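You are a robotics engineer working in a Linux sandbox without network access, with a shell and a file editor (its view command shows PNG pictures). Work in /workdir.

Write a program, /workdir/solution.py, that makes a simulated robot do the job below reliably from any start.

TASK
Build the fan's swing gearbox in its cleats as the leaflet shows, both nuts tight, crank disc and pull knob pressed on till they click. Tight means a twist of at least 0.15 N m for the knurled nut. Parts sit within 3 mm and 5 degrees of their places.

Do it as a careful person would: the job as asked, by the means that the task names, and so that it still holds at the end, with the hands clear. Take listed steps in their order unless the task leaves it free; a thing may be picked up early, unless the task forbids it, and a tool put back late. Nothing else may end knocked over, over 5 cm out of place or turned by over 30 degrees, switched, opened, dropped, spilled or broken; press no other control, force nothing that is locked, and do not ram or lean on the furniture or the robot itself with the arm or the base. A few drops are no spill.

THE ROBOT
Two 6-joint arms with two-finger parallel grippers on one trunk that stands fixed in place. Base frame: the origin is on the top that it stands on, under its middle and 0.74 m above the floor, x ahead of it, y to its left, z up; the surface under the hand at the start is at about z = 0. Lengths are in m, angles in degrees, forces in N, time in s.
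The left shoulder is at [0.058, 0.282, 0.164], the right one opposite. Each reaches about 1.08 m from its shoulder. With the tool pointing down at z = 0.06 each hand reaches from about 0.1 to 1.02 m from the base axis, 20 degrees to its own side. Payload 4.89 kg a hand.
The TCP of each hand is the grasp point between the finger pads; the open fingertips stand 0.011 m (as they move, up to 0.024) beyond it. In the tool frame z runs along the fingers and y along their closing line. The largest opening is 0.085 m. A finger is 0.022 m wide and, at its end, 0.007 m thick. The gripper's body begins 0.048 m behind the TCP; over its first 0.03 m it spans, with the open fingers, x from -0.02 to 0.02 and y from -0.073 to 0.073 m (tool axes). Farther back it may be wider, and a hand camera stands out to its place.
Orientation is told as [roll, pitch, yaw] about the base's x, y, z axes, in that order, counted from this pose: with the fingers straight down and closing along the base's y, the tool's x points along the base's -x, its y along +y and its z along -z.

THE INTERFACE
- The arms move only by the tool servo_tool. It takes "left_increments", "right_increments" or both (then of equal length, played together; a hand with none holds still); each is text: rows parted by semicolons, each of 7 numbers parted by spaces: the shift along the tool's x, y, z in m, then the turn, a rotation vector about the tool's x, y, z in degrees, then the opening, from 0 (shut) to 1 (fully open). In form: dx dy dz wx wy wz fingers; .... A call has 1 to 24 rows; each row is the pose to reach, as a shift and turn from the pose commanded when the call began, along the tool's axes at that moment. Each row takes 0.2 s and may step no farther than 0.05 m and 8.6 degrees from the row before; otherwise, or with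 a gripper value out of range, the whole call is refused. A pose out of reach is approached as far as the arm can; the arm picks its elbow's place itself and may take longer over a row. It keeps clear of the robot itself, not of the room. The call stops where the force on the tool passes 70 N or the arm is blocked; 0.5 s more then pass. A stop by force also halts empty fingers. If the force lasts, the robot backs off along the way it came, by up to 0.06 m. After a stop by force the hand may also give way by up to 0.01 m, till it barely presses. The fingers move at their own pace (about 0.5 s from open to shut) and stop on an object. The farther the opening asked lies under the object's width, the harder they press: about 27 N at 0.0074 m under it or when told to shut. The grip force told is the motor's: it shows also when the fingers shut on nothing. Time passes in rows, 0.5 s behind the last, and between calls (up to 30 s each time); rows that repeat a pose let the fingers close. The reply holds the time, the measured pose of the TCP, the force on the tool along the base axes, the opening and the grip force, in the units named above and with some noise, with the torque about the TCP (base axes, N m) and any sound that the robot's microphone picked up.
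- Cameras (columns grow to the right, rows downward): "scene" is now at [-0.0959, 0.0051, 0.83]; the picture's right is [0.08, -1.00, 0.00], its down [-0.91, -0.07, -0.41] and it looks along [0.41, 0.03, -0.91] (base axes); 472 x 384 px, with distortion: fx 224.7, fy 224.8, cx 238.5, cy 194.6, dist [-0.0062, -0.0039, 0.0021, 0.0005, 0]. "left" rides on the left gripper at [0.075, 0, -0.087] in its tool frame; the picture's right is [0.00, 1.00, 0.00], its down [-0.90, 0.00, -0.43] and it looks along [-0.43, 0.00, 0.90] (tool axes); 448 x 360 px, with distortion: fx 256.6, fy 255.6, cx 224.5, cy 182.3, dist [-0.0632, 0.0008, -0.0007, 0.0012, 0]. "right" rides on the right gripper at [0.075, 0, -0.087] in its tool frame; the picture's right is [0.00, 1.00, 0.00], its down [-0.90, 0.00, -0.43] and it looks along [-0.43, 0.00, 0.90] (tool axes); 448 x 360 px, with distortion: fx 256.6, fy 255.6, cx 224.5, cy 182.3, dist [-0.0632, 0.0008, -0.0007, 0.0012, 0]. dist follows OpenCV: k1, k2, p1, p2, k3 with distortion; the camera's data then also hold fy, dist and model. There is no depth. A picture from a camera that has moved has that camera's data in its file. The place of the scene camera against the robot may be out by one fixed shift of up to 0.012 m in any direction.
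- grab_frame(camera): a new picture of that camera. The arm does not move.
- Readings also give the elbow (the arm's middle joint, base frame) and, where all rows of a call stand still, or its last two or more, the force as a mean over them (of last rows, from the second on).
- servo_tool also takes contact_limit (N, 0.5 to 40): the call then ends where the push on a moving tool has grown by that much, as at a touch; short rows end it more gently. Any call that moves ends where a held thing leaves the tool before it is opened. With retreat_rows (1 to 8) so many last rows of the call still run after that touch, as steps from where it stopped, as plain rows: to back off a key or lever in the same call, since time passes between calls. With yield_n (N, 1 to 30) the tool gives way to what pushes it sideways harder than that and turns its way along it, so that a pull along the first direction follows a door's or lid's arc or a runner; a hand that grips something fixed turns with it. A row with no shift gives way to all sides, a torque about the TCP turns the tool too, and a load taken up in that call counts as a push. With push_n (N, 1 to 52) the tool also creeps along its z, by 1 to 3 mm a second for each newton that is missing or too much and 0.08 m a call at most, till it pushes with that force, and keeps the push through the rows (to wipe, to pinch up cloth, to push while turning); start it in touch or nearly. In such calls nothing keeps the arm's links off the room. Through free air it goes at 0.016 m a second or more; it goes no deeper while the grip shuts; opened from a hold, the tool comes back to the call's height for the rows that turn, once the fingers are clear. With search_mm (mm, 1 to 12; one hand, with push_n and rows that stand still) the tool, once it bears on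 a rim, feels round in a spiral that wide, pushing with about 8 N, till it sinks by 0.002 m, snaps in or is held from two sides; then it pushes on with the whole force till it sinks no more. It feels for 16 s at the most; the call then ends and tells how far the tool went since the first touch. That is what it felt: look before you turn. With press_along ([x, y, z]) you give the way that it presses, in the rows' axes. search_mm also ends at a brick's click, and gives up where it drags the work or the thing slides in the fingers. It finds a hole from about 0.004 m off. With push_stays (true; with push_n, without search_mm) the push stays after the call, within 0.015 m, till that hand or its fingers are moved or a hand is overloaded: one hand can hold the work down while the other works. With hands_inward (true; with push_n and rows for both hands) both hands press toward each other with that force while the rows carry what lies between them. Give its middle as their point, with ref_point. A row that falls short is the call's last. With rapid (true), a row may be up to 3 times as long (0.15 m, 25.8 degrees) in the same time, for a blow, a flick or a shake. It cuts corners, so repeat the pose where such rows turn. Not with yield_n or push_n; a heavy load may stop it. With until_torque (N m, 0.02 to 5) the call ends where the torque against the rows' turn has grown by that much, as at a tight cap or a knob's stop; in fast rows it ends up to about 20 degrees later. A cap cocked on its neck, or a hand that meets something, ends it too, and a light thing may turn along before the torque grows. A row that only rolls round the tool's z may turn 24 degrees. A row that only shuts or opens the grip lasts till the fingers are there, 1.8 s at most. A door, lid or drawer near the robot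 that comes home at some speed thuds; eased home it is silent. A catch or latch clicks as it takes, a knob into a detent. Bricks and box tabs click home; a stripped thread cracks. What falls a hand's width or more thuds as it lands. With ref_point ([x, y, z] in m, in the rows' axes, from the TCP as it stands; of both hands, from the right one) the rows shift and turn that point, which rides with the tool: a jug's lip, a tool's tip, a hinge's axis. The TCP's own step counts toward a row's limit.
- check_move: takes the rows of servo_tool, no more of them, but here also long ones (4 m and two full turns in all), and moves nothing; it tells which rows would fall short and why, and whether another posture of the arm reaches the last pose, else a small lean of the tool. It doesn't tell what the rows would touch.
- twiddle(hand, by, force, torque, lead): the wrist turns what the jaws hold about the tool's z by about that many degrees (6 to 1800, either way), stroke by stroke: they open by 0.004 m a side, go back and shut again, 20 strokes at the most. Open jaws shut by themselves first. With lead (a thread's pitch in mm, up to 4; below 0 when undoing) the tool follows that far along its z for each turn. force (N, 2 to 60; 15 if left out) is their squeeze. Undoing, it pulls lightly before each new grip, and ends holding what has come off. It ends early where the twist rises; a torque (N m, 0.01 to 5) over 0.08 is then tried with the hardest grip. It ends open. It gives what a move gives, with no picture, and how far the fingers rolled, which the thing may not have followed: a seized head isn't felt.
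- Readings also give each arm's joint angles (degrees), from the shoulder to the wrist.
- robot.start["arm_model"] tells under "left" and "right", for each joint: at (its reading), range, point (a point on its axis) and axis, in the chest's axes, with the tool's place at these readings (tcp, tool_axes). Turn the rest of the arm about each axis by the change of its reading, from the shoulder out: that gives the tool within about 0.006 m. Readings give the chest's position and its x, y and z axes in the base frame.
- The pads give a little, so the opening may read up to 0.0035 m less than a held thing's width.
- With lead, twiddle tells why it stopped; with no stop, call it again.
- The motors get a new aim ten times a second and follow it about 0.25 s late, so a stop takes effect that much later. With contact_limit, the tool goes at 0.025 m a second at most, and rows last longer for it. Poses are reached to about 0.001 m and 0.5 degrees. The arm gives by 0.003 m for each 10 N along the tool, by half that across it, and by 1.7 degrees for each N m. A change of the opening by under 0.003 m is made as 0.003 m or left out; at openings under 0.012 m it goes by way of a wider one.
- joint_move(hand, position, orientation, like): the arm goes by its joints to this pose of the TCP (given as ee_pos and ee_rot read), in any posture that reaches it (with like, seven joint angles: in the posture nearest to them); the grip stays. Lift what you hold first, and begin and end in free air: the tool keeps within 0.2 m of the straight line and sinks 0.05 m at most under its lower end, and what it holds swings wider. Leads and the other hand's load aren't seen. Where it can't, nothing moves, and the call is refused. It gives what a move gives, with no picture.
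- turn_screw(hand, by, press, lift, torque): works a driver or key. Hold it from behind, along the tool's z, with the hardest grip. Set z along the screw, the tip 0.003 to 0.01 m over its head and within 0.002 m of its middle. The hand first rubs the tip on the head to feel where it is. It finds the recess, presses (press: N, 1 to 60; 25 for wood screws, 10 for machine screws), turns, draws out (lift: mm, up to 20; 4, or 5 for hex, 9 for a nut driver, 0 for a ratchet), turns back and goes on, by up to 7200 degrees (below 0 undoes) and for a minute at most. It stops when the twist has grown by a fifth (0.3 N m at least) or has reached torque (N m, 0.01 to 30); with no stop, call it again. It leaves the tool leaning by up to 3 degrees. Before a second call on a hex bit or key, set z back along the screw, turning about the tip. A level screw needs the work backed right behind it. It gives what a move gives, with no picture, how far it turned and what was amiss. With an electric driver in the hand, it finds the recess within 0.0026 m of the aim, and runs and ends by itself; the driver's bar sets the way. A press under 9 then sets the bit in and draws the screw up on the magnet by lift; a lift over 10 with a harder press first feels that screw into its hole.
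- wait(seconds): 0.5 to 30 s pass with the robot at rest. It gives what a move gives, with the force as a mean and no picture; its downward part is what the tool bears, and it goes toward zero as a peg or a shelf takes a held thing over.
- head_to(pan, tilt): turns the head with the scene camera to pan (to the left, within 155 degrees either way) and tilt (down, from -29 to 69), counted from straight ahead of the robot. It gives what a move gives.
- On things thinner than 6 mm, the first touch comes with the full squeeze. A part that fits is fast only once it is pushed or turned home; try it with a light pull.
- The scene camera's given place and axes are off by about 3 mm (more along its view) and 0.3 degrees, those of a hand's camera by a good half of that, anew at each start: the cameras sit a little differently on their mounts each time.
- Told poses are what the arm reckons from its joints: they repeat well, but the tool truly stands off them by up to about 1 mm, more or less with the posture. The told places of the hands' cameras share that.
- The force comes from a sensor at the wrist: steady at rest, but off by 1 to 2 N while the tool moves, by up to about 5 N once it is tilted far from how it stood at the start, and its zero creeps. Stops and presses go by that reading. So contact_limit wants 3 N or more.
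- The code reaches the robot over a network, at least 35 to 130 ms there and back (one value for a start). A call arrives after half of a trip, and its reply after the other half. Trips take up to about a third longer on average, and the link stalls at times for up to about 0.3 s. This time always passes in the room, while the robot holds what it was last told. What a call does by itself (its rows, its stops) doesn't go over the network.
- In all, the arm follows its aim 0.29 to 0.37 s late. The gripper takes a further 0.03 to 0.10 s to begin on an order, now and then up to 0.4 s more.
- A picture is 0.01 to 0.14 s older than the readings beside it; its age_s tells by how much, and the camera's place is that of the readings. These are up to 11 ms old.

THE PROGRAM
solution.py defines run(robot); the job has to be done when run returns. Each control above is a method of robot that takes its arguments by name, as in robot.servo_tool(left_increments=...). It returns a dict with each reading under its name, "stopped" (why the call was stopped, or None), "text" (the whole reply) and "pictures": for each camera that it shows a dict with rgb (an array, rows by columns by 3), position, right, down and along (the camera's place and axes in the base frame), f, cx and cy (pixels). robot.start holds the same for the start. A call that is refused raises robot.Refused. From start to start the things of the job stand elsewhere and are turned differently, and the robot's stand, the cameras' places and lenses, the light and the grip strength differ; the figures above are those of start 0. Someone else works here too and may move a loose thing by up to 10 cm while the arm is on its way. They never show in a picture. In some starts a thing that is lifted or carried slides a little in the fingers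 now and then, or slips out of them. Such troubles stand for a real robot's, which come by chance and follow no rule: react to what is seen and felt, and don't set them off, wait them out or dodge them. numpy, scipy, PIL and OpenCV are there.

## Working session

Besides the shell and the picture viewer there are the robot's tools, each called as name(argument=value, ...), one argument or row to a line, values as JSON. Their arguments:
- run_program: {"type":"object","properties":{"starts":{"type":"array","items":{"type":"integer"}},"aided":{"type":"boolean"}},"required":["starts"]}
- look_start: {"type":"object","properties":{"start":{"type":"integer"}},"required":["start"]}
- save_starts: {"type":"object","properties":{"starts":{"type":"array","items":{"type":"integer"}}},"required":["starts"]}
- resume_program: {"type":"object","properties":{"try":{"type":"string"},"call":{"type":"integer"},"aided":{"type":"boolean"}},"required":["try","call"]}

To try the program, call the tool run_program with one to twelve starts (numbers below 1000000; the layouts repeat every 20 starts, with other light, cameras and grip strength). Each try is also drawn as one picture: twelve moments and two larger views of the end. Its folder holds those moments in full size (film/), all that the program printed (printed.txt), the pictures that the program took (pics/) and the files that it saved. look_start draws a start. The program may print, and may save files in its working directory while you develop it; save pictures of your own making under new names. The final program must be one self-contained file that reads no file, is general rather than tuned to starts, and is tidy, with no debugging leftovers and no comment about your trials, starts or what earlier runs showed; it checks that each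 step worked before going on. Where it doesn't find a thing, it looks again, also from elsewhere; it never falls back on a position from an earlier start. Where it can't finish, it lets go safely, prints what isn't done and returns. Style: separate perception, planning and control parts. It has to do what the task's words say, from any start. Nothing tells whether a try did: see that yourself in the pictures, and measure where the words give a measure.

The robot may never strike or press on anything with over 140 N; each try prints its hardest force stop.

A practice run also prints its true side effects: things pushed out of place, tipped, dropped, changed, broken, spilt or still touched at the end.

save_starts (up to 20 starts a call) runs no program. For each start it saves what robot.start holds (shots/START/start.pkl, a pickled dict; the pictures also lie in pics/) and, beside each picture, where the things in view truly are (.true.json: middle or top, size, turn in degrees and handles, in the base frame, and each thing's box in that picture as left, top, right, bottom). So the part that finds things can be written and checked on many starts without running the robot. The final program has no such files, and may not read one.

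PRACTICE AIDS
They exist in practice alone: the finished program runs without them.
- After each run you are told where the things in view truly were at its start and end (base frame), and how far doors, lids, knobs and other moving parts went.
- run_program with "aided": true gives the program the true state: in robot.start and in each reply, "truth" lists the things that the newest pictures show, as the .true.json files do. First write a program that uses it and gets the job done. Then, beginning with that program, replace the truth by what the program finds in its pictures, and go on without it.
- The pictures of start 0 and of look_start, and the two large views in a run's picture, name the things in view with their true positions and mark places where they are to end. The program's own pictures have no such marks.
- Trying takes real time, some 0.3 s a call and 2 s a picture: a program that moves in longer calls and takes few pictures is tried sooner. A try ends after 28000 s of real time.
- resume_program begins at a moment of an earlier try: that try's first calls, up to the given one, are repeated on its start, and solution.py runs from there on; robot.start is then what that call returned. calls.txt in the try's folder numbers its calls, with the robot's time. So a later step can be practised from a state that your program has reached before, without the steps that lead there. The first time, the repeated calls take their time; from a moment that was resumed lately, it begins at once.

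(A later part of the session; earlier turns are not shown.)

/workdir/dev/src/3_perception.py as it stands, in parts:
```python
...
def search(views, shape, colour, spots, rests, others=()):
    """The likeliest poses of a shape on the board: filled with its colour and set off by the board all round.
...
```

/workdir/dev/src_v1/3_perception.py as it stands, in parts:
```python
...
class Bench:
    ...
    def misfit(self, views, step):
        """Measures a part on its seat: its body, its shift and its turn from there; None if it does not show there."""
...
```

```bash
cd /workdir; cat > dev/story.py <<'E'
import sys,re
for run in sys.argv[1:]:
    print('==',run[5:]); on=False; last=''; k=0
    for l in open(run+'/log.txt'):
        l=re.sub(r' +',' ',l.strip()); 
        if 'INJECTED' in l or 'left the tool' in l: on=True; k=0
        if not on: continue
        if re.search(r'INJECTED|left the tool|perched|confirm|take |built|Stopped|set_down|stopped in|misfit(?!.*None)',l):
            l=re.sub(r'^\d+ ','',l); l=re.sub(r' call \d+| hold \[.*?\]| case \[.*?\] \S+| c0\.\d\d b\S+','',l)
            if 'Stopped' in l: l='Stopped'+l.split('Stopped')[1]
            k+=1
            if k<=int(9) or 'Stopped' in l or 'built' in l: print(' ',l[:135])
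        if 'built' in l: on=False
E
python dev/story.py runs/028_start{2,3,5,6,7,8}
```

```text
== 028_start2
  v024 INJECTED worm shaft 32 of 91
  v035 perched worm shaft [239.4 16.2 34.6] tilt 2 yaw -123 e0.57 m1.57 merit 1.77 True TRUE [234, 15] z22 yaw 61 tilt 145
  v038 perched worm shaft [234. 13.7 37.2] tilt 8 yaw -124 e0.70 m1.57 merit 1.80 True TRUE [234, 15] z22 yaw 61 tilt 145
  v038 confirm worm shaft 3 [233.2 14.2 30.8] yaw -124.2 tilt 8.1 e0.70 TRUE [234, 15] z22 yaw 61 tilt 145
  v040 take True worm shaft yaw -34 -> 0 lean 0 -> 8 grip 5.6/6.4 sp 5 cost 21.4 w 6.0
  v043 confirm worm shaft 3 [349.9 59.2 24.6] yaw 90.2 tilt 0.0 e0.74 TRUE [349, 60] z23 yaw -90 tilt 79
  v045 take True worm shaft yaw -90 -> -90 lean 0 -> 0 grip 72/6.4 sp 11 cost 1.5 w 72.0
  v050 misfit worm shaft [-0.1 -0.2 0.3] 0.5deg e0.69 c0.63 TRUE [242, 46] z37 yaw -90 tilt 79
  v050 built worm shaft
  v055 INJECTED bearing block 6 of 154
  v066 perched bearing block [288.6 81.4 30.2] tilt 2 yaw 16 e0.78 m2.10 merit 0.00 False TRUE [288, 82] z24 yaw 16 tilt 180
  v069 perched bearing block [288.8 81. 30.3] tilt 3 yaw 17 e0.81 m2.10 merit 0.00 False TRUE [288, 82] z24 yaw 16 tilt 180
  v069 confirm bearing block 3 [288.7 81.2 24.6] yaw 16.5 tilt 0.0 e0.78 TRUE [288, 82] z24 yaw 16 tilt 180
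  v071 take True bearing block yaw 17 -> 90 lean 0 -> 0 grip 10/7 sp 12 cost 3.0 w 10.0
  v074 confirm bearing block 3 [346.6 74.7 24.6] yaw 89.3 tilt 0.0 e0.82 TRUE [346, 75] z24 yaw 89 tilt 180
  v076 take True bearing block yaw -1 -> 0 lean 0 -> 0 grip 22.7/7 sp 12 cost 3.5 w 22.8
  v081 misfit bearing block [0.1 0.2 0.2] 0.4deg e0.74 c0.79 TRUE [261, 46] z47 yaw 90 tilt 180
  v081 built bearing block
  v086 INJECTED bearing block 36 of 155
  v097 perched bearing block [221.5 67.3 41.7] tilt 58 yaw 87 e0.68 m1.60 merit 1.98 True TRUE [221, 69] z28 yaw -89 tilt 55
  v100 perched bearing block [221.2 67.6 42.4] tilt 55 yaw 91 e0.70 m1.70 merit 2.07 True TRUE [221, 69] z28 yaw -89 tilt 55
  v100 confirm bearing block 3 [221.3 63.1 39.2] yaw 90.9 tilt 54.6 e0.70 TRUE [221, 69] z28 yaw -89 tilt 55
  v103 perched bearing block [221.3 67.8 40.5] tilt 55 yaw 90 e0.77 m1.70 merit 2.05 True TRUE [221, 69] z28 yaw -89 tilt 55
  v103 confirm bearing block 3 [221.3 63.3 37.4] yaw 90.4 tilt 55.3 e0.77 TRUE [221, 69] z28 yaw -89 tilt 55
  Stopped: the bearing block cannot be taken where it lies.
== 028_start3
  v034 INJECTED bearing block 55 of 152
  v045 perched bearing block [212. 76.3 37.6] tilt 24 yaw 89 e0.79 m1.97 merit 2.34 True TRUE [212, 76] z28 yaw -90 tilt 23
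  v048 perched bearing block [211.8 76.2 37.5] tilt 23 yaw 90 e0.81 m2.04 merit 2.39 True TRUE [212, 76] z28 yaw -90 tilt 23
  v048 confirm bearing block 3 [211.9 78.4 32.5] yaw 89.8 tilt 23.1 e0.81 TRUE [212, 76] z28 yaw -90 tilt 23
  v051 confirm large crank gear 3 [274.3 78.7 23.9] yaw 0.0 tilt 0.0 e0.76 TRUE [275, 79] z24 yaw -85 tilt 0
  v053 take True large crank gear yaw 0 -> 0 lean 0 -> 0 grip 14/22 sp 12 cost 0.0 w 13.9
  v056 perched bearing block [212.1 76.2 37.4] tilt 23 yaw -90 e0.81 m2.05 merit 2.40 True TRUE [212, 76] z28 yaw -90 tilt 23
  v056 confirm bearing block 3 [212.1 78.4 32.3] yaw -90.1 tilt 23.0 e0.81 TRUE [212, 76] z28 yaw -90 tilt 23
  v059 confirm large crank gear 3 [293.3 79.1 23.9] yaw 0.0 tilt 0.0 e0.75 TRUE [294, 79] z24 yaw -85 tilt 0
  Stopped: the bearing block cannot be taken where it lies.
== 028_start5
  v044 INJECTED bearing block 15 of 156
  v055 perched bearing block [170. 74.7 37.7] tilt 20 yaw -89 e0.81 m1.93 merit 2.31 True TRUE [170, 75] z28 yaw -88 tilt 20
  v058 perched bearing block [169.9 74.7 38.2] tilt 20 yaw -89 e0.76 m1.58 merit 1.95 True TRUE [170, 75] z28 yaw -88 tilt 20
  v058 confirm bearing block 3 [170.1 76.6 33. ] yaw -88.7 tilt 20.0 e0.76 TRUE [170, 75] z28 yaw -88 tilt 20
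  v061 perched bearing block [171.4 74.9 36.6] tilt 26 yaw -92 e0.63 m1.43 merit 1.80 True TRUE [170, 75] z28 yaw -88 tilt 20
  v061 confirm bearing block 3 [173. 76.7 31.7] yaw -92.3 tilt 26.0 e0.63 TRUE [170, 75] z28 yaw -88 tilt 20
  v063 take True bearing block yaw 88 -> 90 lean 26 -> 0 grip 10/9 sp 3 cost 27.6 w 10.0
  v066 confirm bearing block 3 [295.7 75. 24.5] yaw 90.7 tilt 0.0 e0.85 TRUE [295, 75] z24 yaw -89 tilt 0
  v068 take True bearing block yaw 1 -> 0 lean 0 -> 0 grip 22.7/7 sp 12 cost 3.5 w 22.8
  v073 built bearing block
  v078 INJECTED large crank gear 55 of 164
  v089 perched large crank gear [ 242.5 -140.5 66. ] tilt 140 yaw 93 e0.41 m1.41 merit 0.00 True TRUE [178, -9] z9 yaw -23 tilt 115
  v092 perched large crank gear [176.5 13.1 56.6] tilt 82 yaw 70 e0.88 m1.88 merit 0.00 True TRUE [178, -9] z9 yaw -23 tilt 115
  v092 confirm large crank gear 3 None
  v107 perched large crank gear [252.1 -96.4 78.4] tilt 94 yaw 160 e0.49 m1.49 merit 0.00 True TRUE [178, -9] z9 yaw -23 tilt 115
  v110 perched large crank gear [201.3 57.3 72.5] tilt 129 yaw -99 e0.67 m1.67 merit 0.00 True TRUE [178, -9] z9 yaw -23 tilt 115
  v110 confirm large crank gear 3 None
  v115 perched large crank gear [ 253.1 -107. 87.3] tilt 54 yaw -174 e0.55 m1.55 merit 0.00 True TRUE [178, -9] z9 yaw -23 tilt 115
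  v118 perched large crank gear [203.3 65.3 60.4] tilt 130 yaw 123 e0.80 m1.76 merit 0.00 True TRUE [178, -9] z9 yaw -23 tilt 115
  Stopped: the large crank gear was not found.
== 028_start6
  v054 INJECTED large crank gear 50 of 165
  v065 perched large crank gear [ 287. -200.9 66.5] tilt 124 yaw -125 e0.50 m1.50 merit 0.00 True TRUE [247, -61] z24 yaw -34 tilt 86
  v068 perched large crank gear [244.3 -38.1 57.5] tilt 91 yaw -69 e1.00 m2.00 merit 0.00 True TRUE [247, -61] z24 yaw -34 tilt 86
  v068 confirm large crank gear 3 None
  v083 perched large crank gear [ 338. -157.1 77.5] tilt 75 yaw -65 e0.63 m1.63 merit 0.00 True TRUE [247, -61] z24 yaw -34 tilt 86
  v086 perched large crank gear [224.9 10.6 77.8] tilt 34 yaw 118 e0.75 m1.75 merit 0.00 True TRUE [247, -61] z24 yaw -34 tilt 86
  v086 confirm large crank gear 3 None
  v091 perched large crank gear [246.9 -60.1 52.5] tilt 87 yaw -178 e0.82 m1.82 merit 2.07 True TRUE [247, -61] z24 yaw -34 tilt 86
  v094 perched large crank gear [246.7 -60.7 51.8] tilt 86 yaw 166 e0.70 m1.96 merit 2.36 True TRUE [247, -61] z24 yaw -34 tilt 86
  v106 built large crank gear
  v111 INJECTED pinion spindle 53 of 204
  v122 perched pinion spindle [260.6 52.6 29.2] tilt 93 yaw -168 e0.72 m1.63 merit 1.96 True TRUE [260, 53] z20 yaw 28 tilt 94
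  v125 perched pinion spindle [263.7 50.3 29.9] tilt 99 yaw -118 e0.55 m1.37 merit 1.69 True TRUE [260, 53] z20 yaw 28 tilt 94
  v125 confirm pinion spindle 3 [279.9 35.9 32.1] yaw 138.0 tilt 95.5 e0.64 TRUE [260, 53] z20 yaw 28 tilt 94
  v126 take False pinion spindle yaw -42 -> -90 lean 40 -> 56 grip 6/24 sp 3 cost 33.7 w 10.1
  v129 perched pinion spindle [260.8 52.8 28.1] tilt 95 yaw -148 e0.71 m1.65 merit 2.01 True TRUE [260, 53] z20 yaw 28 tilt 94
  v129 confirm pinion spindle 3 [279.5 35.9 32.1] yaw 137.5 tilt 95.5 e0.63 TRUE [260, 53] z20 yaw 28 tilt 94
  v132 perched pinion spindle [260.5 52.5 28.9] tilt 92 yaw -132 e0.83 m1.78 merit 2.13 True TRUE [260, 53] z20 yaw 28 tilt 94
  v132 confirm pinion spindle 3 [278.7 34.7 31.9] yaw 135.8 tilt 95.5 e0.80 TRUE [260, 53] z20 yaw 28 tilt 94
  Stopped: the pinion spindle cannot be taken where it lies.
== 028_start7
  v064 INJECTED pinion spindle 44 of 203
  v075 perched pinion spindle [ 272. -167.5 56.4] tilt 140 yaw 118 e0.31 m1.31 merit 0.00 True TRUE [232, 6] z35 yaw 18 tilt 42
  v078 perched pinion spindle [227.8 -42.7 68.2] tilt 33 yaw -141 e0.38 m1.38 merit 0.00 True TRUE [232, 6] z35 yaw 18 tilt 42
  v078 confirm pinion spindle 3 None
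  v093 perched pinion spindle [ 283.7 -153. 66.2] tilt 163 yaw -3 e0.61 m1.49 merit 0.00 True TRUE [232, 6] z35 yaw 18 tilt 42
  v096 perched pinion spindle [249.8 -34.6 57.1] tilt 40 yaw -149 e0.44 m1.44 merit 0.00 True TRUE [232, 6] z35 yaw 18 tilt 42
  v096 confirm pinion spindle 3 None
  v101 perched pinion spindle [241.4 22.3 72.6] tilt 169 yaw 116 e0.74 m1.74 merit 1.93 True TRUE [232, 6] z35 yaw 18 tilt 42
  v104 perched pinion spindle [ 277. -141.4 70.9] tilt 55 yaw 71 e0.48 m1.48 merit 0.00 True TRUE [232, 6] z35 yaw 18 tilt 42
  Stopped: the pinion spindle was not found.
== 028_start8
  v074 INJECTED worm wheel 4 of 246
  v085 perched worm wheel [ 221. -282.7 35.6] tilt 79 yaw -141 e0.00 m1.00 merit 0.00 False TRUE [242, -14] z41 yaw -36 tilt 86
  v088 perched worm wheel [283.5 -0.3 41.5] tilt 115 yaw 8 e0.00 m1.00 merit 0.00 False TRUE [242, -14] z41 yaw -36 tilt 86
  v088 confirm worm wheel 3 None
  v103 perched worm wheel [236.2 -21.1 45. ] tilt 158 yaw 30 e0.83 m1.83 merit 2.10 True TRUE [242, -14] z41 yaw -36 tilt 86
  v106 perched worm wheel [227.8 -19.3 42.3] tilt 144 yaw 106 e0.77 m1.77 merit 0.00 True TRUE [242, -14] z41 yaw -36 tilt 86
  v106 confirm worm wheel 3 None
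  v111 perched worm wheel [224.4 103.7 48.1] tilt 75 yaw 102 e0.00 m1.00 merit 0.00 False TRUE [242, -14] z41 yaw -36 tilt 86
  v114 perched worm wheel [251.5 -35.5 54.1] tilt 90 yaw -118 e0.86 m1.86 merit 0.00 True TRUE [242, -14] z41 yaw -36 tilt 86
  Stopped: the worm wheel cannot be taken where it lies.
```

```bash
cd /workdir; ls; ls dev runs | head -120; wc -l dev/src/*.py; cat dev/src/1_geometry.py dev/src/2_models.py
```

```text
__pycache__
dev
pics
runs
shots
solution.py
start0
dev:
base.py
build.sh
cases.py
common.py
e1.py
e10.py
e11.py
e12.py
e2.py
e3.py
e4.py
e5.py
e6.py
e7.py
e8.py
e9.py
ed.py
fitcase.py
fitparts.py
geo.py
inject.py
inject_case.py
inject_drops.py
mont.py
odd.py
off.py
plot.py
src
src_v1
src_v2
src_v3
src_v4
src_v5
story.py
wrap.py

runs:
018_start1
018_start2
018_start3
019_start10
019_start11
019_start12
019_start5
019_start6
019_start7
019_start8
019_start9
020_start1
020_start11
020_start13
020_start14
020_start15
020_start16
020_start17
020_start18
020_start19
020_start3
020_start4
020_start6
021_start1
021_start10
021_start12
021_start13
021_start14
021_start15
021_start17
021_start2
021_start5
021_start7
021_start8
021_start9
022_start1
022_start10
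022_start12
022_start13
022_start14
022_start15
022_start17
022_start2
022_start5
022_start7
022_start8
022_start9
023_start1
023_start11
023_start13
023_start15
023_start17
023_start2
023_start3
023_start4
023_start5
023_start6
023_start7
023_start9
024_start1
024_start11
024_start13
024_start15
024_start2
024_start3
024_start4
024_start5
024_start6
024_start7
024_start8
024_start9
025_start4
026_start4
027_start13
027_start2
027_start3
027_start4
027_start9
028_start10
028_start11
028_start12
028_start14
  299 dev/src/1_geometry.py
  196 dev/src/2_models.py
  572 dev/src/3_perception.py
  198 dev/src/4_planning.py
  102 dev/src/5_control.py
  443 dev/src/6_job.py
 1810 total
"""Builds the fan's swing gearbox in its cleats.

The hand cameras find the case and the loose parts by matching models of their shapes. Each part is taken, measured
in the fingers, lowered onto its seat by touch and checked before the next one is fetched.

Lengths are in mm, angles in degrees and forces in N; only the calls to the robot use metres.
"""
import itertools
import re
from dataclasses import dataclass, replace
from functools import cached_property, lru_cache

import cv2
import numpy as np
from scipy.spatial.transform import Rotation


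class Unfinished(Exception):
    """The job cannot go on; the message tells why."""


# ======================================================================================================================
# Geometry
# ======================================================================================================================

UP = np.array([0.0, 0.0, 1.0])
FINGERS_DOWN = np.diag([-1.0, 1.0, -1.0])


def turn(x=0.0, y=0.0, z=0.0):
    """The matrix of a rotation vector."""
    return Rotation.from_rotvec([x, y, z], degrees=True).as_matrix()


def rotation_vector(matrix):
    return Rotation.from_matrix(matrix).as_rotvec(degrees=True)


def wrapped(angle, period=360.0):
    return (angle + period / 2) % period - period / 2


def heading(angle):
    return np.array([np.cos(np.radians(angle)), np.sin(np.radians(angle)), 0.0])


def bearing(vector):
    return np.degrees(np.arctan2(vector[1], vector[0]))


def unit(vectors):
    return vectors / np.maximum(np.linalg.norm(vectors, axis=-1, keepdims=True), 1e-9)


def lean_and_yaw(matrix):
    """Splits a rotation into a turn about z and, after it, a lean about a level axis."""
    axis = np.cross(UP, matrix[:, 2])
    lean = unit(axis + [1e-12, 0, 0]) * np.degrees(np.arctan2(np.linalg.norm(axis), matrix[2, 2]))
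    return lean, bearing(turn(*lean).T @ matrix[:, 0])


@dataclass(frozen=True, eq=False)
class Pose:
    R: np.ndarray
    p: np.ndarray

    def __matmul__(self, other):
        return Pose(self.R @ other.R, self(other.p))

    def __call__(self, points):
        return np.asarray(points) @ self.R.T + self.p

    def inverse(self):
        return Pose(self.R.T, -self.R.T @ self.p)

    def shifted(self, offset):
        return Pose(self.R, self.p + offset)

    def at_height(self, z):
        return Pose(self.R, np.array([*self.p[:2], z]))

    def off(self, other):
        """By what shift and what angle it differs from another pose."""
        return np.linalg.norm(self.p - other.p), np.linalg.norm(rotation_vector(self.R @ other.R.T))

    @property
    def yaw(self):
        return lean_and_yaw(self.R)[1]

    @property
    def tilt(self):
        return np.degrees(np.arccos(np.clip(self.R[2, 2], -1, 1)))

    @property
    def upright(self):
        return self.tilt < 15


def placed(x=0.0, y=0.0, z=0.0, yaw=0.0):
    return Pose(turn(z=yaw), np.array([x, y, z], float))


def turned_about(point, matrix):
    """The motion that turns things about a point."""
    return Pose(matrix, point - matrix @ point)


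def tool_axes(yaw, lean=(0, 0, 0)):
    """The axes of a tool that points down, turned by yaw and then leant by a rotation vector."""
    return turn(*lean) @ turn(z=yaw) @ FINGERS_DOWN


def tool_yaw(pose):
    return lean_and_yaw(pose.R @ FINGERS_DOWN)[1]


def gap(a, b):
    """The level distance of two points."""
    return float(np.hypot(*(a[:2] - b[:2])))


def line_samples(a, b, spacing=1.5):
    """Points along a line, short of its ends, each with the line's direction."""
    a, b = np.asarray(a, float), np.asarray(b, float)
    count = max(1, int(np.linalg.norm(b - a) / spacing))
    return np.hstack([a + np.outer((np.arange(count) + 1) / (count + 1), b - a), np.tile(unit(b - a), (count, 1))])


def circle_samples(centre, radius, spacing=1.5):
    angles = np.linspace(0, 2 * np.pi, max(12, int(2 * np.pi * radius / spacing)), endpoint=False)
    outward = np.column_stack([np.cos(angles), np.sin(angles), 0 * angles])
    return np.hstack([centre + radius * outward, np.cross(UP, outward)])


class Solid:
    """A convex outline drawn up from z0 to z1.

    `edges` names those that show in a picture: t(op), b(ottom), s(ides); `teeth` tells by how much they stray in and
    out. An edge sample is a point, a direction and that figure. A solid of no height is a mark on a face.
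    """

    def __init__(self, outline, z0, z1, edges="tbs", radius=None, teeth=0.0):
        outline = np.asarray(outline, float)
        low, high = (np.column_stack([outline, np.full(len(outline), z)]) for z in (z0, z1))
        normals = np.vstack([unit(np.cross(np.roll(low, -1, 0) - low, UP)), UP, -UP])
        self.planes = np.column_stack([normals, np.sum(normals * np.vstack([low, high[0], low[0]]), axis=1)])
        self.corners = np.vstack([low, high])
        self.filled, self.teeth = z1 > z0, teeth
        self.barrel = (low.mean(0), high.mean(0), radius) if radius and "s" in edges else None
        rims = [rim for rim, letter in ((high, "t"), (low, "b")) if letter in edges]
        if radius:
            samples = [circle_samples(rim.mean(0), radius) for rim in rims]
        else:
            samples = [line_samples(a, b) for rim in rims for a, b in zip(rim, np.roll(rim, -1, 0))]
            samples += [line_samples(a, b) for a, b in zip(low, high) if "s" in edges]
        self.edges = self.stack(samples)

    def stack(self, samples):
        return np.insert(np.vstack([np.empty((0, 6)), *samples]), 6, self.teeth, axis=1)

    def put(self, pose):
        """Moves the solid within its shape's frame."""
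        normals = self.planes[:, :3] @ pose.R.T
        self.planes = np.column_stack([normals, self.planes[:, 3] + normals @ pose.p])
        self.corners = pose(self.corners)
        self.edges = np.hstack([pose(self.edges[:, :3]), self.edges[:, 3:6] @ pose.R.T, self.edges[:, 6:]])
        if self.barrel:
            self.barrel = (pose(self.barrel[0]), pose(self.barrel[1]), self.barrel[2])
        return self

    def silhouette(self, eye):
        """Edge samples along the two lines where a round side turns away from the eye."""
        low, high, radius = self.barrel
        axis = unit(high - low)
        toward = eye - low - axis * (axis @ (eye - low))
        cos = min(1.0, radius / max(np.linalg.norm(toward), 1e-9))
        along, across = unit(toward) * cos, np.cross(axis, unit(toward)) * np.sqrt(1 - cos ** 2)
        return self.stack([line_samples(low + radius * out, high + radius * out)
                           for out in (along + across, along - across)])


def box(xs, ys, zs, edges="tbs"):
    (x0, x1), (y0, y1) = sorted(xs), sorted(ys)
    return Solid([(x0, y0), (x1, y0), (x1, y1), (x0, y1)], *sorted(zs), edges)


def cylinder(radius, zs, edges="tbs", at=(0, 0), teeth=0.0):
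    return Solid(circle_samples([*at, 0], radius, radius * np.pi / 8.1)[:, :2], *zs, edges, radius, teeth)


def hole(radius, z, at=(0, 0)):
    return cylinder(radius, (z, z), "t", at)


class Shape:
    """A union of convex solids."""

    def __init__(self, *solids):
        self.solids = [solid for solid in solids if solid.filled]
        self.edges = np.vstack([solid.edges for solid in solids])
        self.planes = np.vstack([solid.planes for solid in self.solids])
        self.firsts = np.cumsum([0] + [len(solid.planes) for solid in self.solids[:-1]])
        self.corners = np.vstack([solid.corners for solid in self.solids])
        self.centre = (self.corners.min(0) + self.corners.max(0)) / 2
        self.radius = np.linalg.norm(self.corners - self.centre, axis=1).max()
        self.bulk = np.ptp(self.corners, axis=0).prod()

    def distance(self, points):
        """About how far each point lies outside the shape; below zero inside it."""
        beyond = points @ self.planes[:, :3].T - self.planes[:, 3]
        return np.maximum.reduceat(beyond, self.firsts, axis=1).min(axis=1)

    def hides(self, eye, points, grown=-0.15):
        """Which points the shape hides from the eye."""
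        beyond = points @ self.planes[:, :3].T - self.planes[:, 3] - grown
        rate = (eye - points) @ self.planes[:, :3].T
        crossing = -beyond / np.where(np.abs(rate) < 1e-9, 1e-9, rate)
        enter = np.maximum.reduceat(np.where(rate <= -1e-9, crossing, 0.0), self.firsts, axis=1)
        leave = np.minimum.reduceat(np.where(rate > -1e-9, crossing, 1.0), self.firsts, axis=1)
        return (leave > enter).any(axis=1)

    def outline(self, eye):
        """The edge samples that the eye sees."""
        samples = np.vstack([self.edges] + [solid.silhouette(eye) for solid in self.solids if solid.barrel])
        return samples[~self.hides(eye, samples[:, :3])]

    def layer(self, nearest, farthest, count):
        """Evenly strewn points that lie between two distances outside the shape."""
        low, high = self.corners.min(0) - max(farthest, 0), self.corners.max(0) + max(farthest, 0)
        points = low + (high - low) * (np.outer(np.arange(1, 20000), [0.81917251, 0.67104361, 0.54970048]) % 1)
        distance = self.distance(points)
        return points[(distance >= nearest) & (distance <= farthest)][:count]

    def resting(self, matrix):
        """The pose in which it lies on the plane z = 0, so turned, with its middle over the origin."""
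        return Pose(matrix, -np.array([*(matrix @ self.centre)[:2], (self.corners @ matrix[2]).min()]))

    @cached_property
    def core(self):
        return self.layer(-np.inf, -1.2, 50)

    @cached_property
    def shell(self):
        return self.layer(2.5, 5.0, 200)

    @cached_property
    def facets(self):
        """Points strewn evenly over the surface, and the way that it faces at each."""
        points = self.layer(0.1, 0.1 + self.radius / 15, 160)
        normals = unit(np.column_stack([self.distance(points + d) - self.distance(points - d) for d in np.eye(3) / 50]))
        return points - normals * self.distance(points)[:, None], normals

    @cached_property
    def skin(self):
        return np.vstack([self.corners, self.edges[:, :3], self.layer(-0.5, 0.0, int(12 * self.radius))])


@dataclass(eq=False)
class Body:
    shape: Shape
    pose: Pose

    @property
    def centre(self):
        return self.pose(self.shape.centre)

    @property
    def top(self):
        return self.pose(self.shape.corners)[:, 2].max()

    @property
    def bottom(self):
        return self.pose(self.shape.corners)[:, 2].min()

    @property
    def core(self):
        return self.pose(self.shape.core)

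    def distance(self, points):
        return self.shape.distance(self.pose.inverse()(points))

    def overlaps(self, others):
        return any(np.mean(other.distance(self.core) < 0) > 0.15 for other in others if other is not self)

    def surroundings(self):
        """Points close beside the body, neither over nor under it."""
        points = self.pose(self.shape.shell)
        below = np.column_stack([points[:, :2], np.full(len(points), self.bottom - 5)])
        return points[~self.hides(self.centre + 1e5 * UP, below, 2.0) & (points[:, 2] > self.bottom)][:60]

    def hides(self, eye, points, grown=-0.15):
        rays = unit(points - eye)
        near = np.linalg.norm(np.cross(rays, self.centre - eye), axis=1) < self.shape.radius + max(grown, 0)
        if near.any():
            local = self.pose.inverse()
            near[near] = self.shape.hides(local(eye), local(points[near]), grown)
        return near


# ======================================================================================================================
# Models of the kit, the workplace and the robot
#
# The case's frame lies under its middle on the board, x from the worm's end to the crank's. A part's frame lies under
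# its middle, with the axes that it has when it is fitted.
# ======================================================================================================================

BOTH = (-1, 1)
WORM_X, SPINDLE_X, GEAR_X, STUD_X, SADDLE_Y, PIN_X = -31.5, -10.0, 18.0, 55.0, 19.0, 7.5
BOARD_X, BOARD_Y = (-300.0, 300.0), (-75.0, 245.0)
LEAFLET_SLOPE = 0.6  # It stands behind the board and leans back by at least this much for each mm of height.
WALL_X = -635.0      # Beyond the worm's end of the board.

CLEATS = Shape(*[box((-48.1, 48.1), (s * 29.6, s * 41.6), (0, 8.6), "ts") for s in BOTH],
               *[box((s * 64.8, s * 76.7), (-21.75, 21.75), (0, 8.6), "ts") for s in BOTH])
CASE = Shape(
    Solid([(64, -24), (64, 24), (59, 29), (-59, 29), (-64, 24), (-64, -24), (-59, -29), (59, -29)], 0, 3.8, "t"),
    *[box((-47.1, 47.1), (s * 26.5, s * 29), (3.8, 11.8), "t") for s in BOTH],
    *[box((s * 44.6, s * 47.1), (-26.5, 26.5), (3.8, 11.8), "t") for s in BOTH],
    *[cylinder(6.5, (3.8, 39), at=(s * STUD_X, 0)) for s in BOTH],
    *[cylinder(2.5, (39, 51), "s", (s * STUD_X, 0)) for s in BOTH],
    *[box((WORM_X - 10.9, WORM_X + 10.9), (s * 14.6, s * 23.4), (3.8, 17), "bs") for s in BOTH],
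    *[box((WORM_X + t * 3.4, WORM_X + t * 10.9), (s * 14.6, s * 23.4), (17, 23), "t") for s in BOTH for t in BOTH],
    *[cylinder(1.5, (23, 29.5), "s", (WORM_X + t * PIN_X, s * SADDLE_Y)) for s in BOTH for t in BOTH],
    cylinder(5.5, (3.8, 5), "t", (SPINDLE_X, 0)), cylinder(2, (5, 13), "s", (SPINDLE_X, 0)),
    cylinder(7.3, (3.8, 6), "t", (GEAR_X, 0)), cylinder(2.5, (6, 22), "s", (GEAR_X, 0)))
CRADLE = Shape(*[box((t * 3.9, t * 13.9), (s * 18, s * 26), (0, 16.2), "ts") for s in BOTH for t in BOTH],
               *[box((-4, 4), (s * 18, s * 26), (0, 12.3), "") for s in BOTH])

WORM_AXIS = Pose(turn(x=-90), np.array([0, 0, 6.4]))
WORM = Shape(cylinder(2.8, (-36, 36)).put(WORM_AXIS), cylinder(6.4, (-13, 13), "s", teeth=0.5).put(WORM_AXIS))
BLOCK = Shape(box((-11.6, 11.6), (-5.1, 5.1), (0, 11), "tb"),
              *[hole(1.75, z, (s * PIN_X, 0)) for s in BOTH for z in (0, 11)])
GEAR = Shape(cylinder(22.7, (0, 6), "t", teeth=0.7), cylinder(7, (6, 32.6)), cylinder(3.9, (32.6, 44)))
SPINDLE = Shape(cylinder(6.6, (0, 11), "ts", teeth=0.8), cylinder(3, (11, 50.5), "s"), cylinder(2.4, (50.5, 51), "t"))
WHEEL = Shape(cylinder(14.3, (0, 9.3), "ts", teeth=0.6), cylinder(8, (9.3, 15)), hole(3.05, 15))
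RING = Shape(cylinder(10, (2, 8)), cylinder(8, (0, 2), ""), hole(3.05, 8))
COVER = Shape(
    Solid([(64.1, -9.1), (64.1, 9.1), (47.1, 29.1), (-47.1, 29.1), (-64.1, 9.1), (-64.1, -9.1), (-47.1, -29.1),
           (47.1, -29.1)], 27, 29.8, "t"),
    box((-47, 47), (-29, 29), (0, 27), "bs"),
    *[hole(radius, 29.8, (x, 0)) for x, radius in ((-STUD_X, 2.8), (STUD_X, 2.8), (SPINDLE_X, 3.3), (GEAR_X, 4.35))],
    Solid([(WORM_X, -22.7), (WORM_X + 5.2, -11.8), (WORM_X - 5.2, -11.8)], 29.8, 29.8, "t"))
NUT = Shape(cylinder(11, (4.3, 13), teeth=0.3), cylinder(6, (0, 4.3), ""), hole(2.5, 13))
DISC = Shape(cylinder(15, (10, 13.6)), cylinder(7.2, (0, 10), "bs"), cylinder(2.6, (13.6, 21.2), "ts", (10.6, 0)))
KNOB = Shape(cylinder(9.45, (22, 29.8)), cylinder(6.3, (0, 22), "bs"))


# Colours against the board's blue, in logarithms: red over green, yellow over blue, and the range of brightness.
# Polished metal may also glare white.
BLUE = (80, 105, 135)
GLARE = (0.16, 0.26, 0.6, 2.0)
WOOD = ((0.30, 0.57, -0.7, 0.9),)
STEEL = ((0.14, 0.22, -0.8, 2.0),)
BRONZE = ((0.41, 0.75, -0.9, 1.0), GLARE)
BRASS = ((0.32, 0.85, -0.6, 1.3), (0.22, 0.55, 0.5, 2.0), GLARE)
CREAM = ((0.19, 0.37, -0.2, 2.0),)
WHITE = ((0.18, 0.31, -0.1, 2.0),)
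ORANGE = ((0.61, 1.38, -0.7, 0.7),)
RED = ((1.14, 0.83, -0.9, 0.5),)
BLACK = ((0.16, 0.26, -2.0, -0.2), (0.17, 0.22, -0.2, 0.4))
PALE = (STEEL, CREAM, WHITE)  # These hardly stand out from the case and its cover.


@dataclass(frozen=True)
class Grip:
    width: float            # between the pads
    height: float           # of the point between the pads, over the part's foot
    across: float = None    # the direction in which the fingers must close, if it matters
    y: float = 0.0          # of that point, along a part that is longer than a pad
    depth: float = 4.0      # of the fingertips beyond that point, where there is room

    @property
    def pads(self):
        return np.array([0, self.y, self.height])

    def fits(self, opening):
        return abs(opening - self.width) < 2.8


@dataclass(frozen=True, eq=False)
class Part:
    """A kind of part: how it looks, how it is held and how it goes on."""
    name: str
    shape: Shape
    colour: tuple
    grips: tuple            # it is fitted by the first; the others serve to move it about
    lead: float = 0.0       # over its seat where it first meets what guides it
    push: float = 11.0      # that it takes without sliding in the fingers
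    proud: float = 0.0      # over its seat where it rests before it is fastened
    fastening: str = ""     # "thread" or "snap"
    period: float = 0.0     # the turn that leaves it the same; none for a round part
    lookalike: float = 0.0  # the turn that leaves its outline much the same
    topples: tuple = ()     # the turns about x and y by which it can come to lie otherwise than upright
    twins: tuple = ()       # those that leave it the same

    @property
    def grip(self):
        return self.grips[0]

    def most_upright(self, pose):
        """Of the poses that come to the same as the given one, that which leans least."""
        return min([pose] + [pose @ turned_about(self.shape.centre, turn(*twin)) for twin in self.twins],
                   key=lambda twin: twin.tilt)


WORM_SHAFT = Part("worm shaft", WORM, STEEL, (Grip(72, 6.4, 90, depth=4.9), Grip(12.8, 6.4, 0),
                                              *[Grip(5.6, 6.4, 0, y, depth=2.1) for y in (-32, -24, 24, 32)]),
                  6, period=180, lookalike=180, twins=tuple((0, roll) for roll in range(3, 360, 3)))
BEARING_BLOCK = Part("bearing block", BLOCK, BRONZE, (Grip(22.7, 7, 0), Grip(10, 7, 90), Grip(22.7, 9, 0),
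                                                      Grip(10, 9, 90)),
                     6.5, period=180, lookalike=180, topples=((90, 0), (0, 90)), twins=((180, 0),))
CRANK_GEAR = Part("large crank gear", GEAR, CREAM, (Grip(14, 22), Grip(14, 28), Grip(7.8, 39)), 16,
                  topples=((0, 116.5),))
PINION_SPINDLE = Part("pinion spindle", SPINDLE, STEEL, (Grip(6, 38), Grip(6, 24), Grip(6, 46)), 8, push=8,
                      topples=((0, 95.5),))
WORM_WHEEL = Part("worm wheel", WHEEL, ORANGE, (Grip(16, 13, depth=2.5), Grip(29, 6)), 41, topples=((0, 90),))
CLUTCH_RING = Part("clutch ring", RING, RED, (Grip(19.8, 5.8),), 26, topples=((0, 90),), twins=((180, 0),))
GEARBOX_COVER = Part("cover", COVER, CREAM, (Grip(58, 18, 90), Grip(58, 25, 90)), 27, period=360, lookalike=180,
                     topples=((90, 0),))
KNURLED_NUT = Part("knurled nut", NUT, BRASS, (Grip(22.7, 8), Grip(22.7, 10.5)), 9, proud=5, fastening="thread",
                   topples=((0, 38.5), (0, 90), (0, 180)))
CRANK_DISC = Part("crank disc", DISC, BLACK, (Grip(29.4, 11),), 9, proud=1.3, fastening="snap", period=360,
                  lookalike=15, topples=((0, -50.5), (0, -161.7)))
PULL_KNOB = Part("pull knob", KNOB, WHITE, (Grip(18.9, 24), Grip(18.9, 27), Grip(12.6, 10)), 10, proud=1.3,
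                 fastening="snap", topples=((0, 81.5), (0, 180)))
WORM_CRADLE = Part("cradle", CRADLE, WOOD, (), period=180, lookalike=180)


@dataclass(frozen=True, eq=False)
class Step:
    part: Part
    seat: Pose


LEAFLET = [
    Step(WORM_SHAFT, placed(WORM_X, 0, 13.6)),
    Step(BEARING_BLOCK, placed(WORM_X, SADDLE_Y, 23)),
    Step(BEARING_BLOCK, placed(WORM_X, -SADDLE_Y, 23)),
    Step(CRANK_GEAR, placed(GEAR_X, 0, 6)),
    Step(PINION_SPINDLE, placed(SPINDLE_X, 0, 5)),
    Step(WORM_WHEEL, placed(SPINDLE_X, 0, 15)),
    Step(CLUTCH_RING, placed(SPINDLE_X, 0, 30)),
    Step(GEARBOX_COVER, placed(0, 0, 12)),
    Step(KNURLED_NUT, placed(STUD_X, 0, 42)),
    Step(KNURLED_NUT, placed(-STUD_X, 0, 42)),
    Step(CRANK_DISC, placed(GEAR_X, 0, 42)),
    Step(PULL_KNOB, placed(SPINDLE_X, 0, 46)),
]
FULLY_OPEN = 85.0
WRIST = cylinder(160, (-302, -182)).corners  # In the tool frame: the room that its links take in any posture.
ELBOW_RADIUS = 70.0


def fingertip(opening):
    """How far the fingertips stand beyond the TCP; they come forward as they close."""
    return np.sqrt(57.15 ** 2 - (opening / 2 - 5.5) ** 2) - 33.0


def gripper(opening):
    """The gripper in its tool frame, a little larger than it is: fingers, links and body."""
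    tip, inner = fingertip(opening), opening / 2
    fingers = [box((-11, 11), (s * inner, s * (inner + thick)), (tip - length, tip - back), "")
               for s in BOTH for thick, back, length in ((7.5, 0, 38), (14, 4, 38))]
    links = [box((-18, 18), (s * inner, s * (inner + 30)), (tip - 60, tip - 34), "") for s in BOTH]
    links += [box((-20, 20), (s * max(inner - 18, min(inner, 6)), s * 73), (-60, tip - 46), "") for s in BOTH]
    return Shape(*fingers, *links, box((-24, 24), (-73, 73), (-78, -48), ""))


@lru_cache(maxsize=None)
def hand(opening):
    """The gripper with its camera and the wrist behind it."""
    return Shape(*gripper(opening).solids, box((20, 100), (-30, 30), (-115, -68), ""), cylinder(48, (-220, -78), ""))


class Linkage:
    """The lengths of an arm's links, which tell where its elbow goes."""

    def __init__(self, model, chest):
        points, axes = 1000 * np.array(model["point"]), np.array(model["axis"])
        self.shoulder = points[0] + chest
        self.offset = (points[5] - points[0]) @ unit(np.cross(UP, points[4] - points[3]))
        self.upper, self.fore = (np.linalg.norm(np.cross(points[b] - points[a], axes[1])) for a, b in ((1, 3), (3, 4)))
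        self.wrist = abs((points[6] - points[5]) @ axes[5])
        self.hand = abs((1000 * np.array(model["tcp"]) - points[5]) @ axes[6])

    def elbow(self, tool):
        centre = tool([0, 0, -self.hand]) - self.shoulder
        out = heading(bearing(centre) - np.degrees(np.arcsin(np.clip(self.offset / np.hypot(*centre[:2]), -1, 1))))
        end = centre - self.wrist * unit(np.cross(tool.R[:, 2], np.cross(UP, out)))
        span = np.hypot(end @ out, end[2])
        bend = np.arccos(np.clip((self.upper ** 2 + span ** 2 - self.fore ** 2) / (2 * self.upper * span), -1, 1))
        rise = np.arctan2(end[2], end @ out) + bend
        return self.shoulder + self.upper * (np.cos(rise) * out + np.sin(rise) * UP)
```

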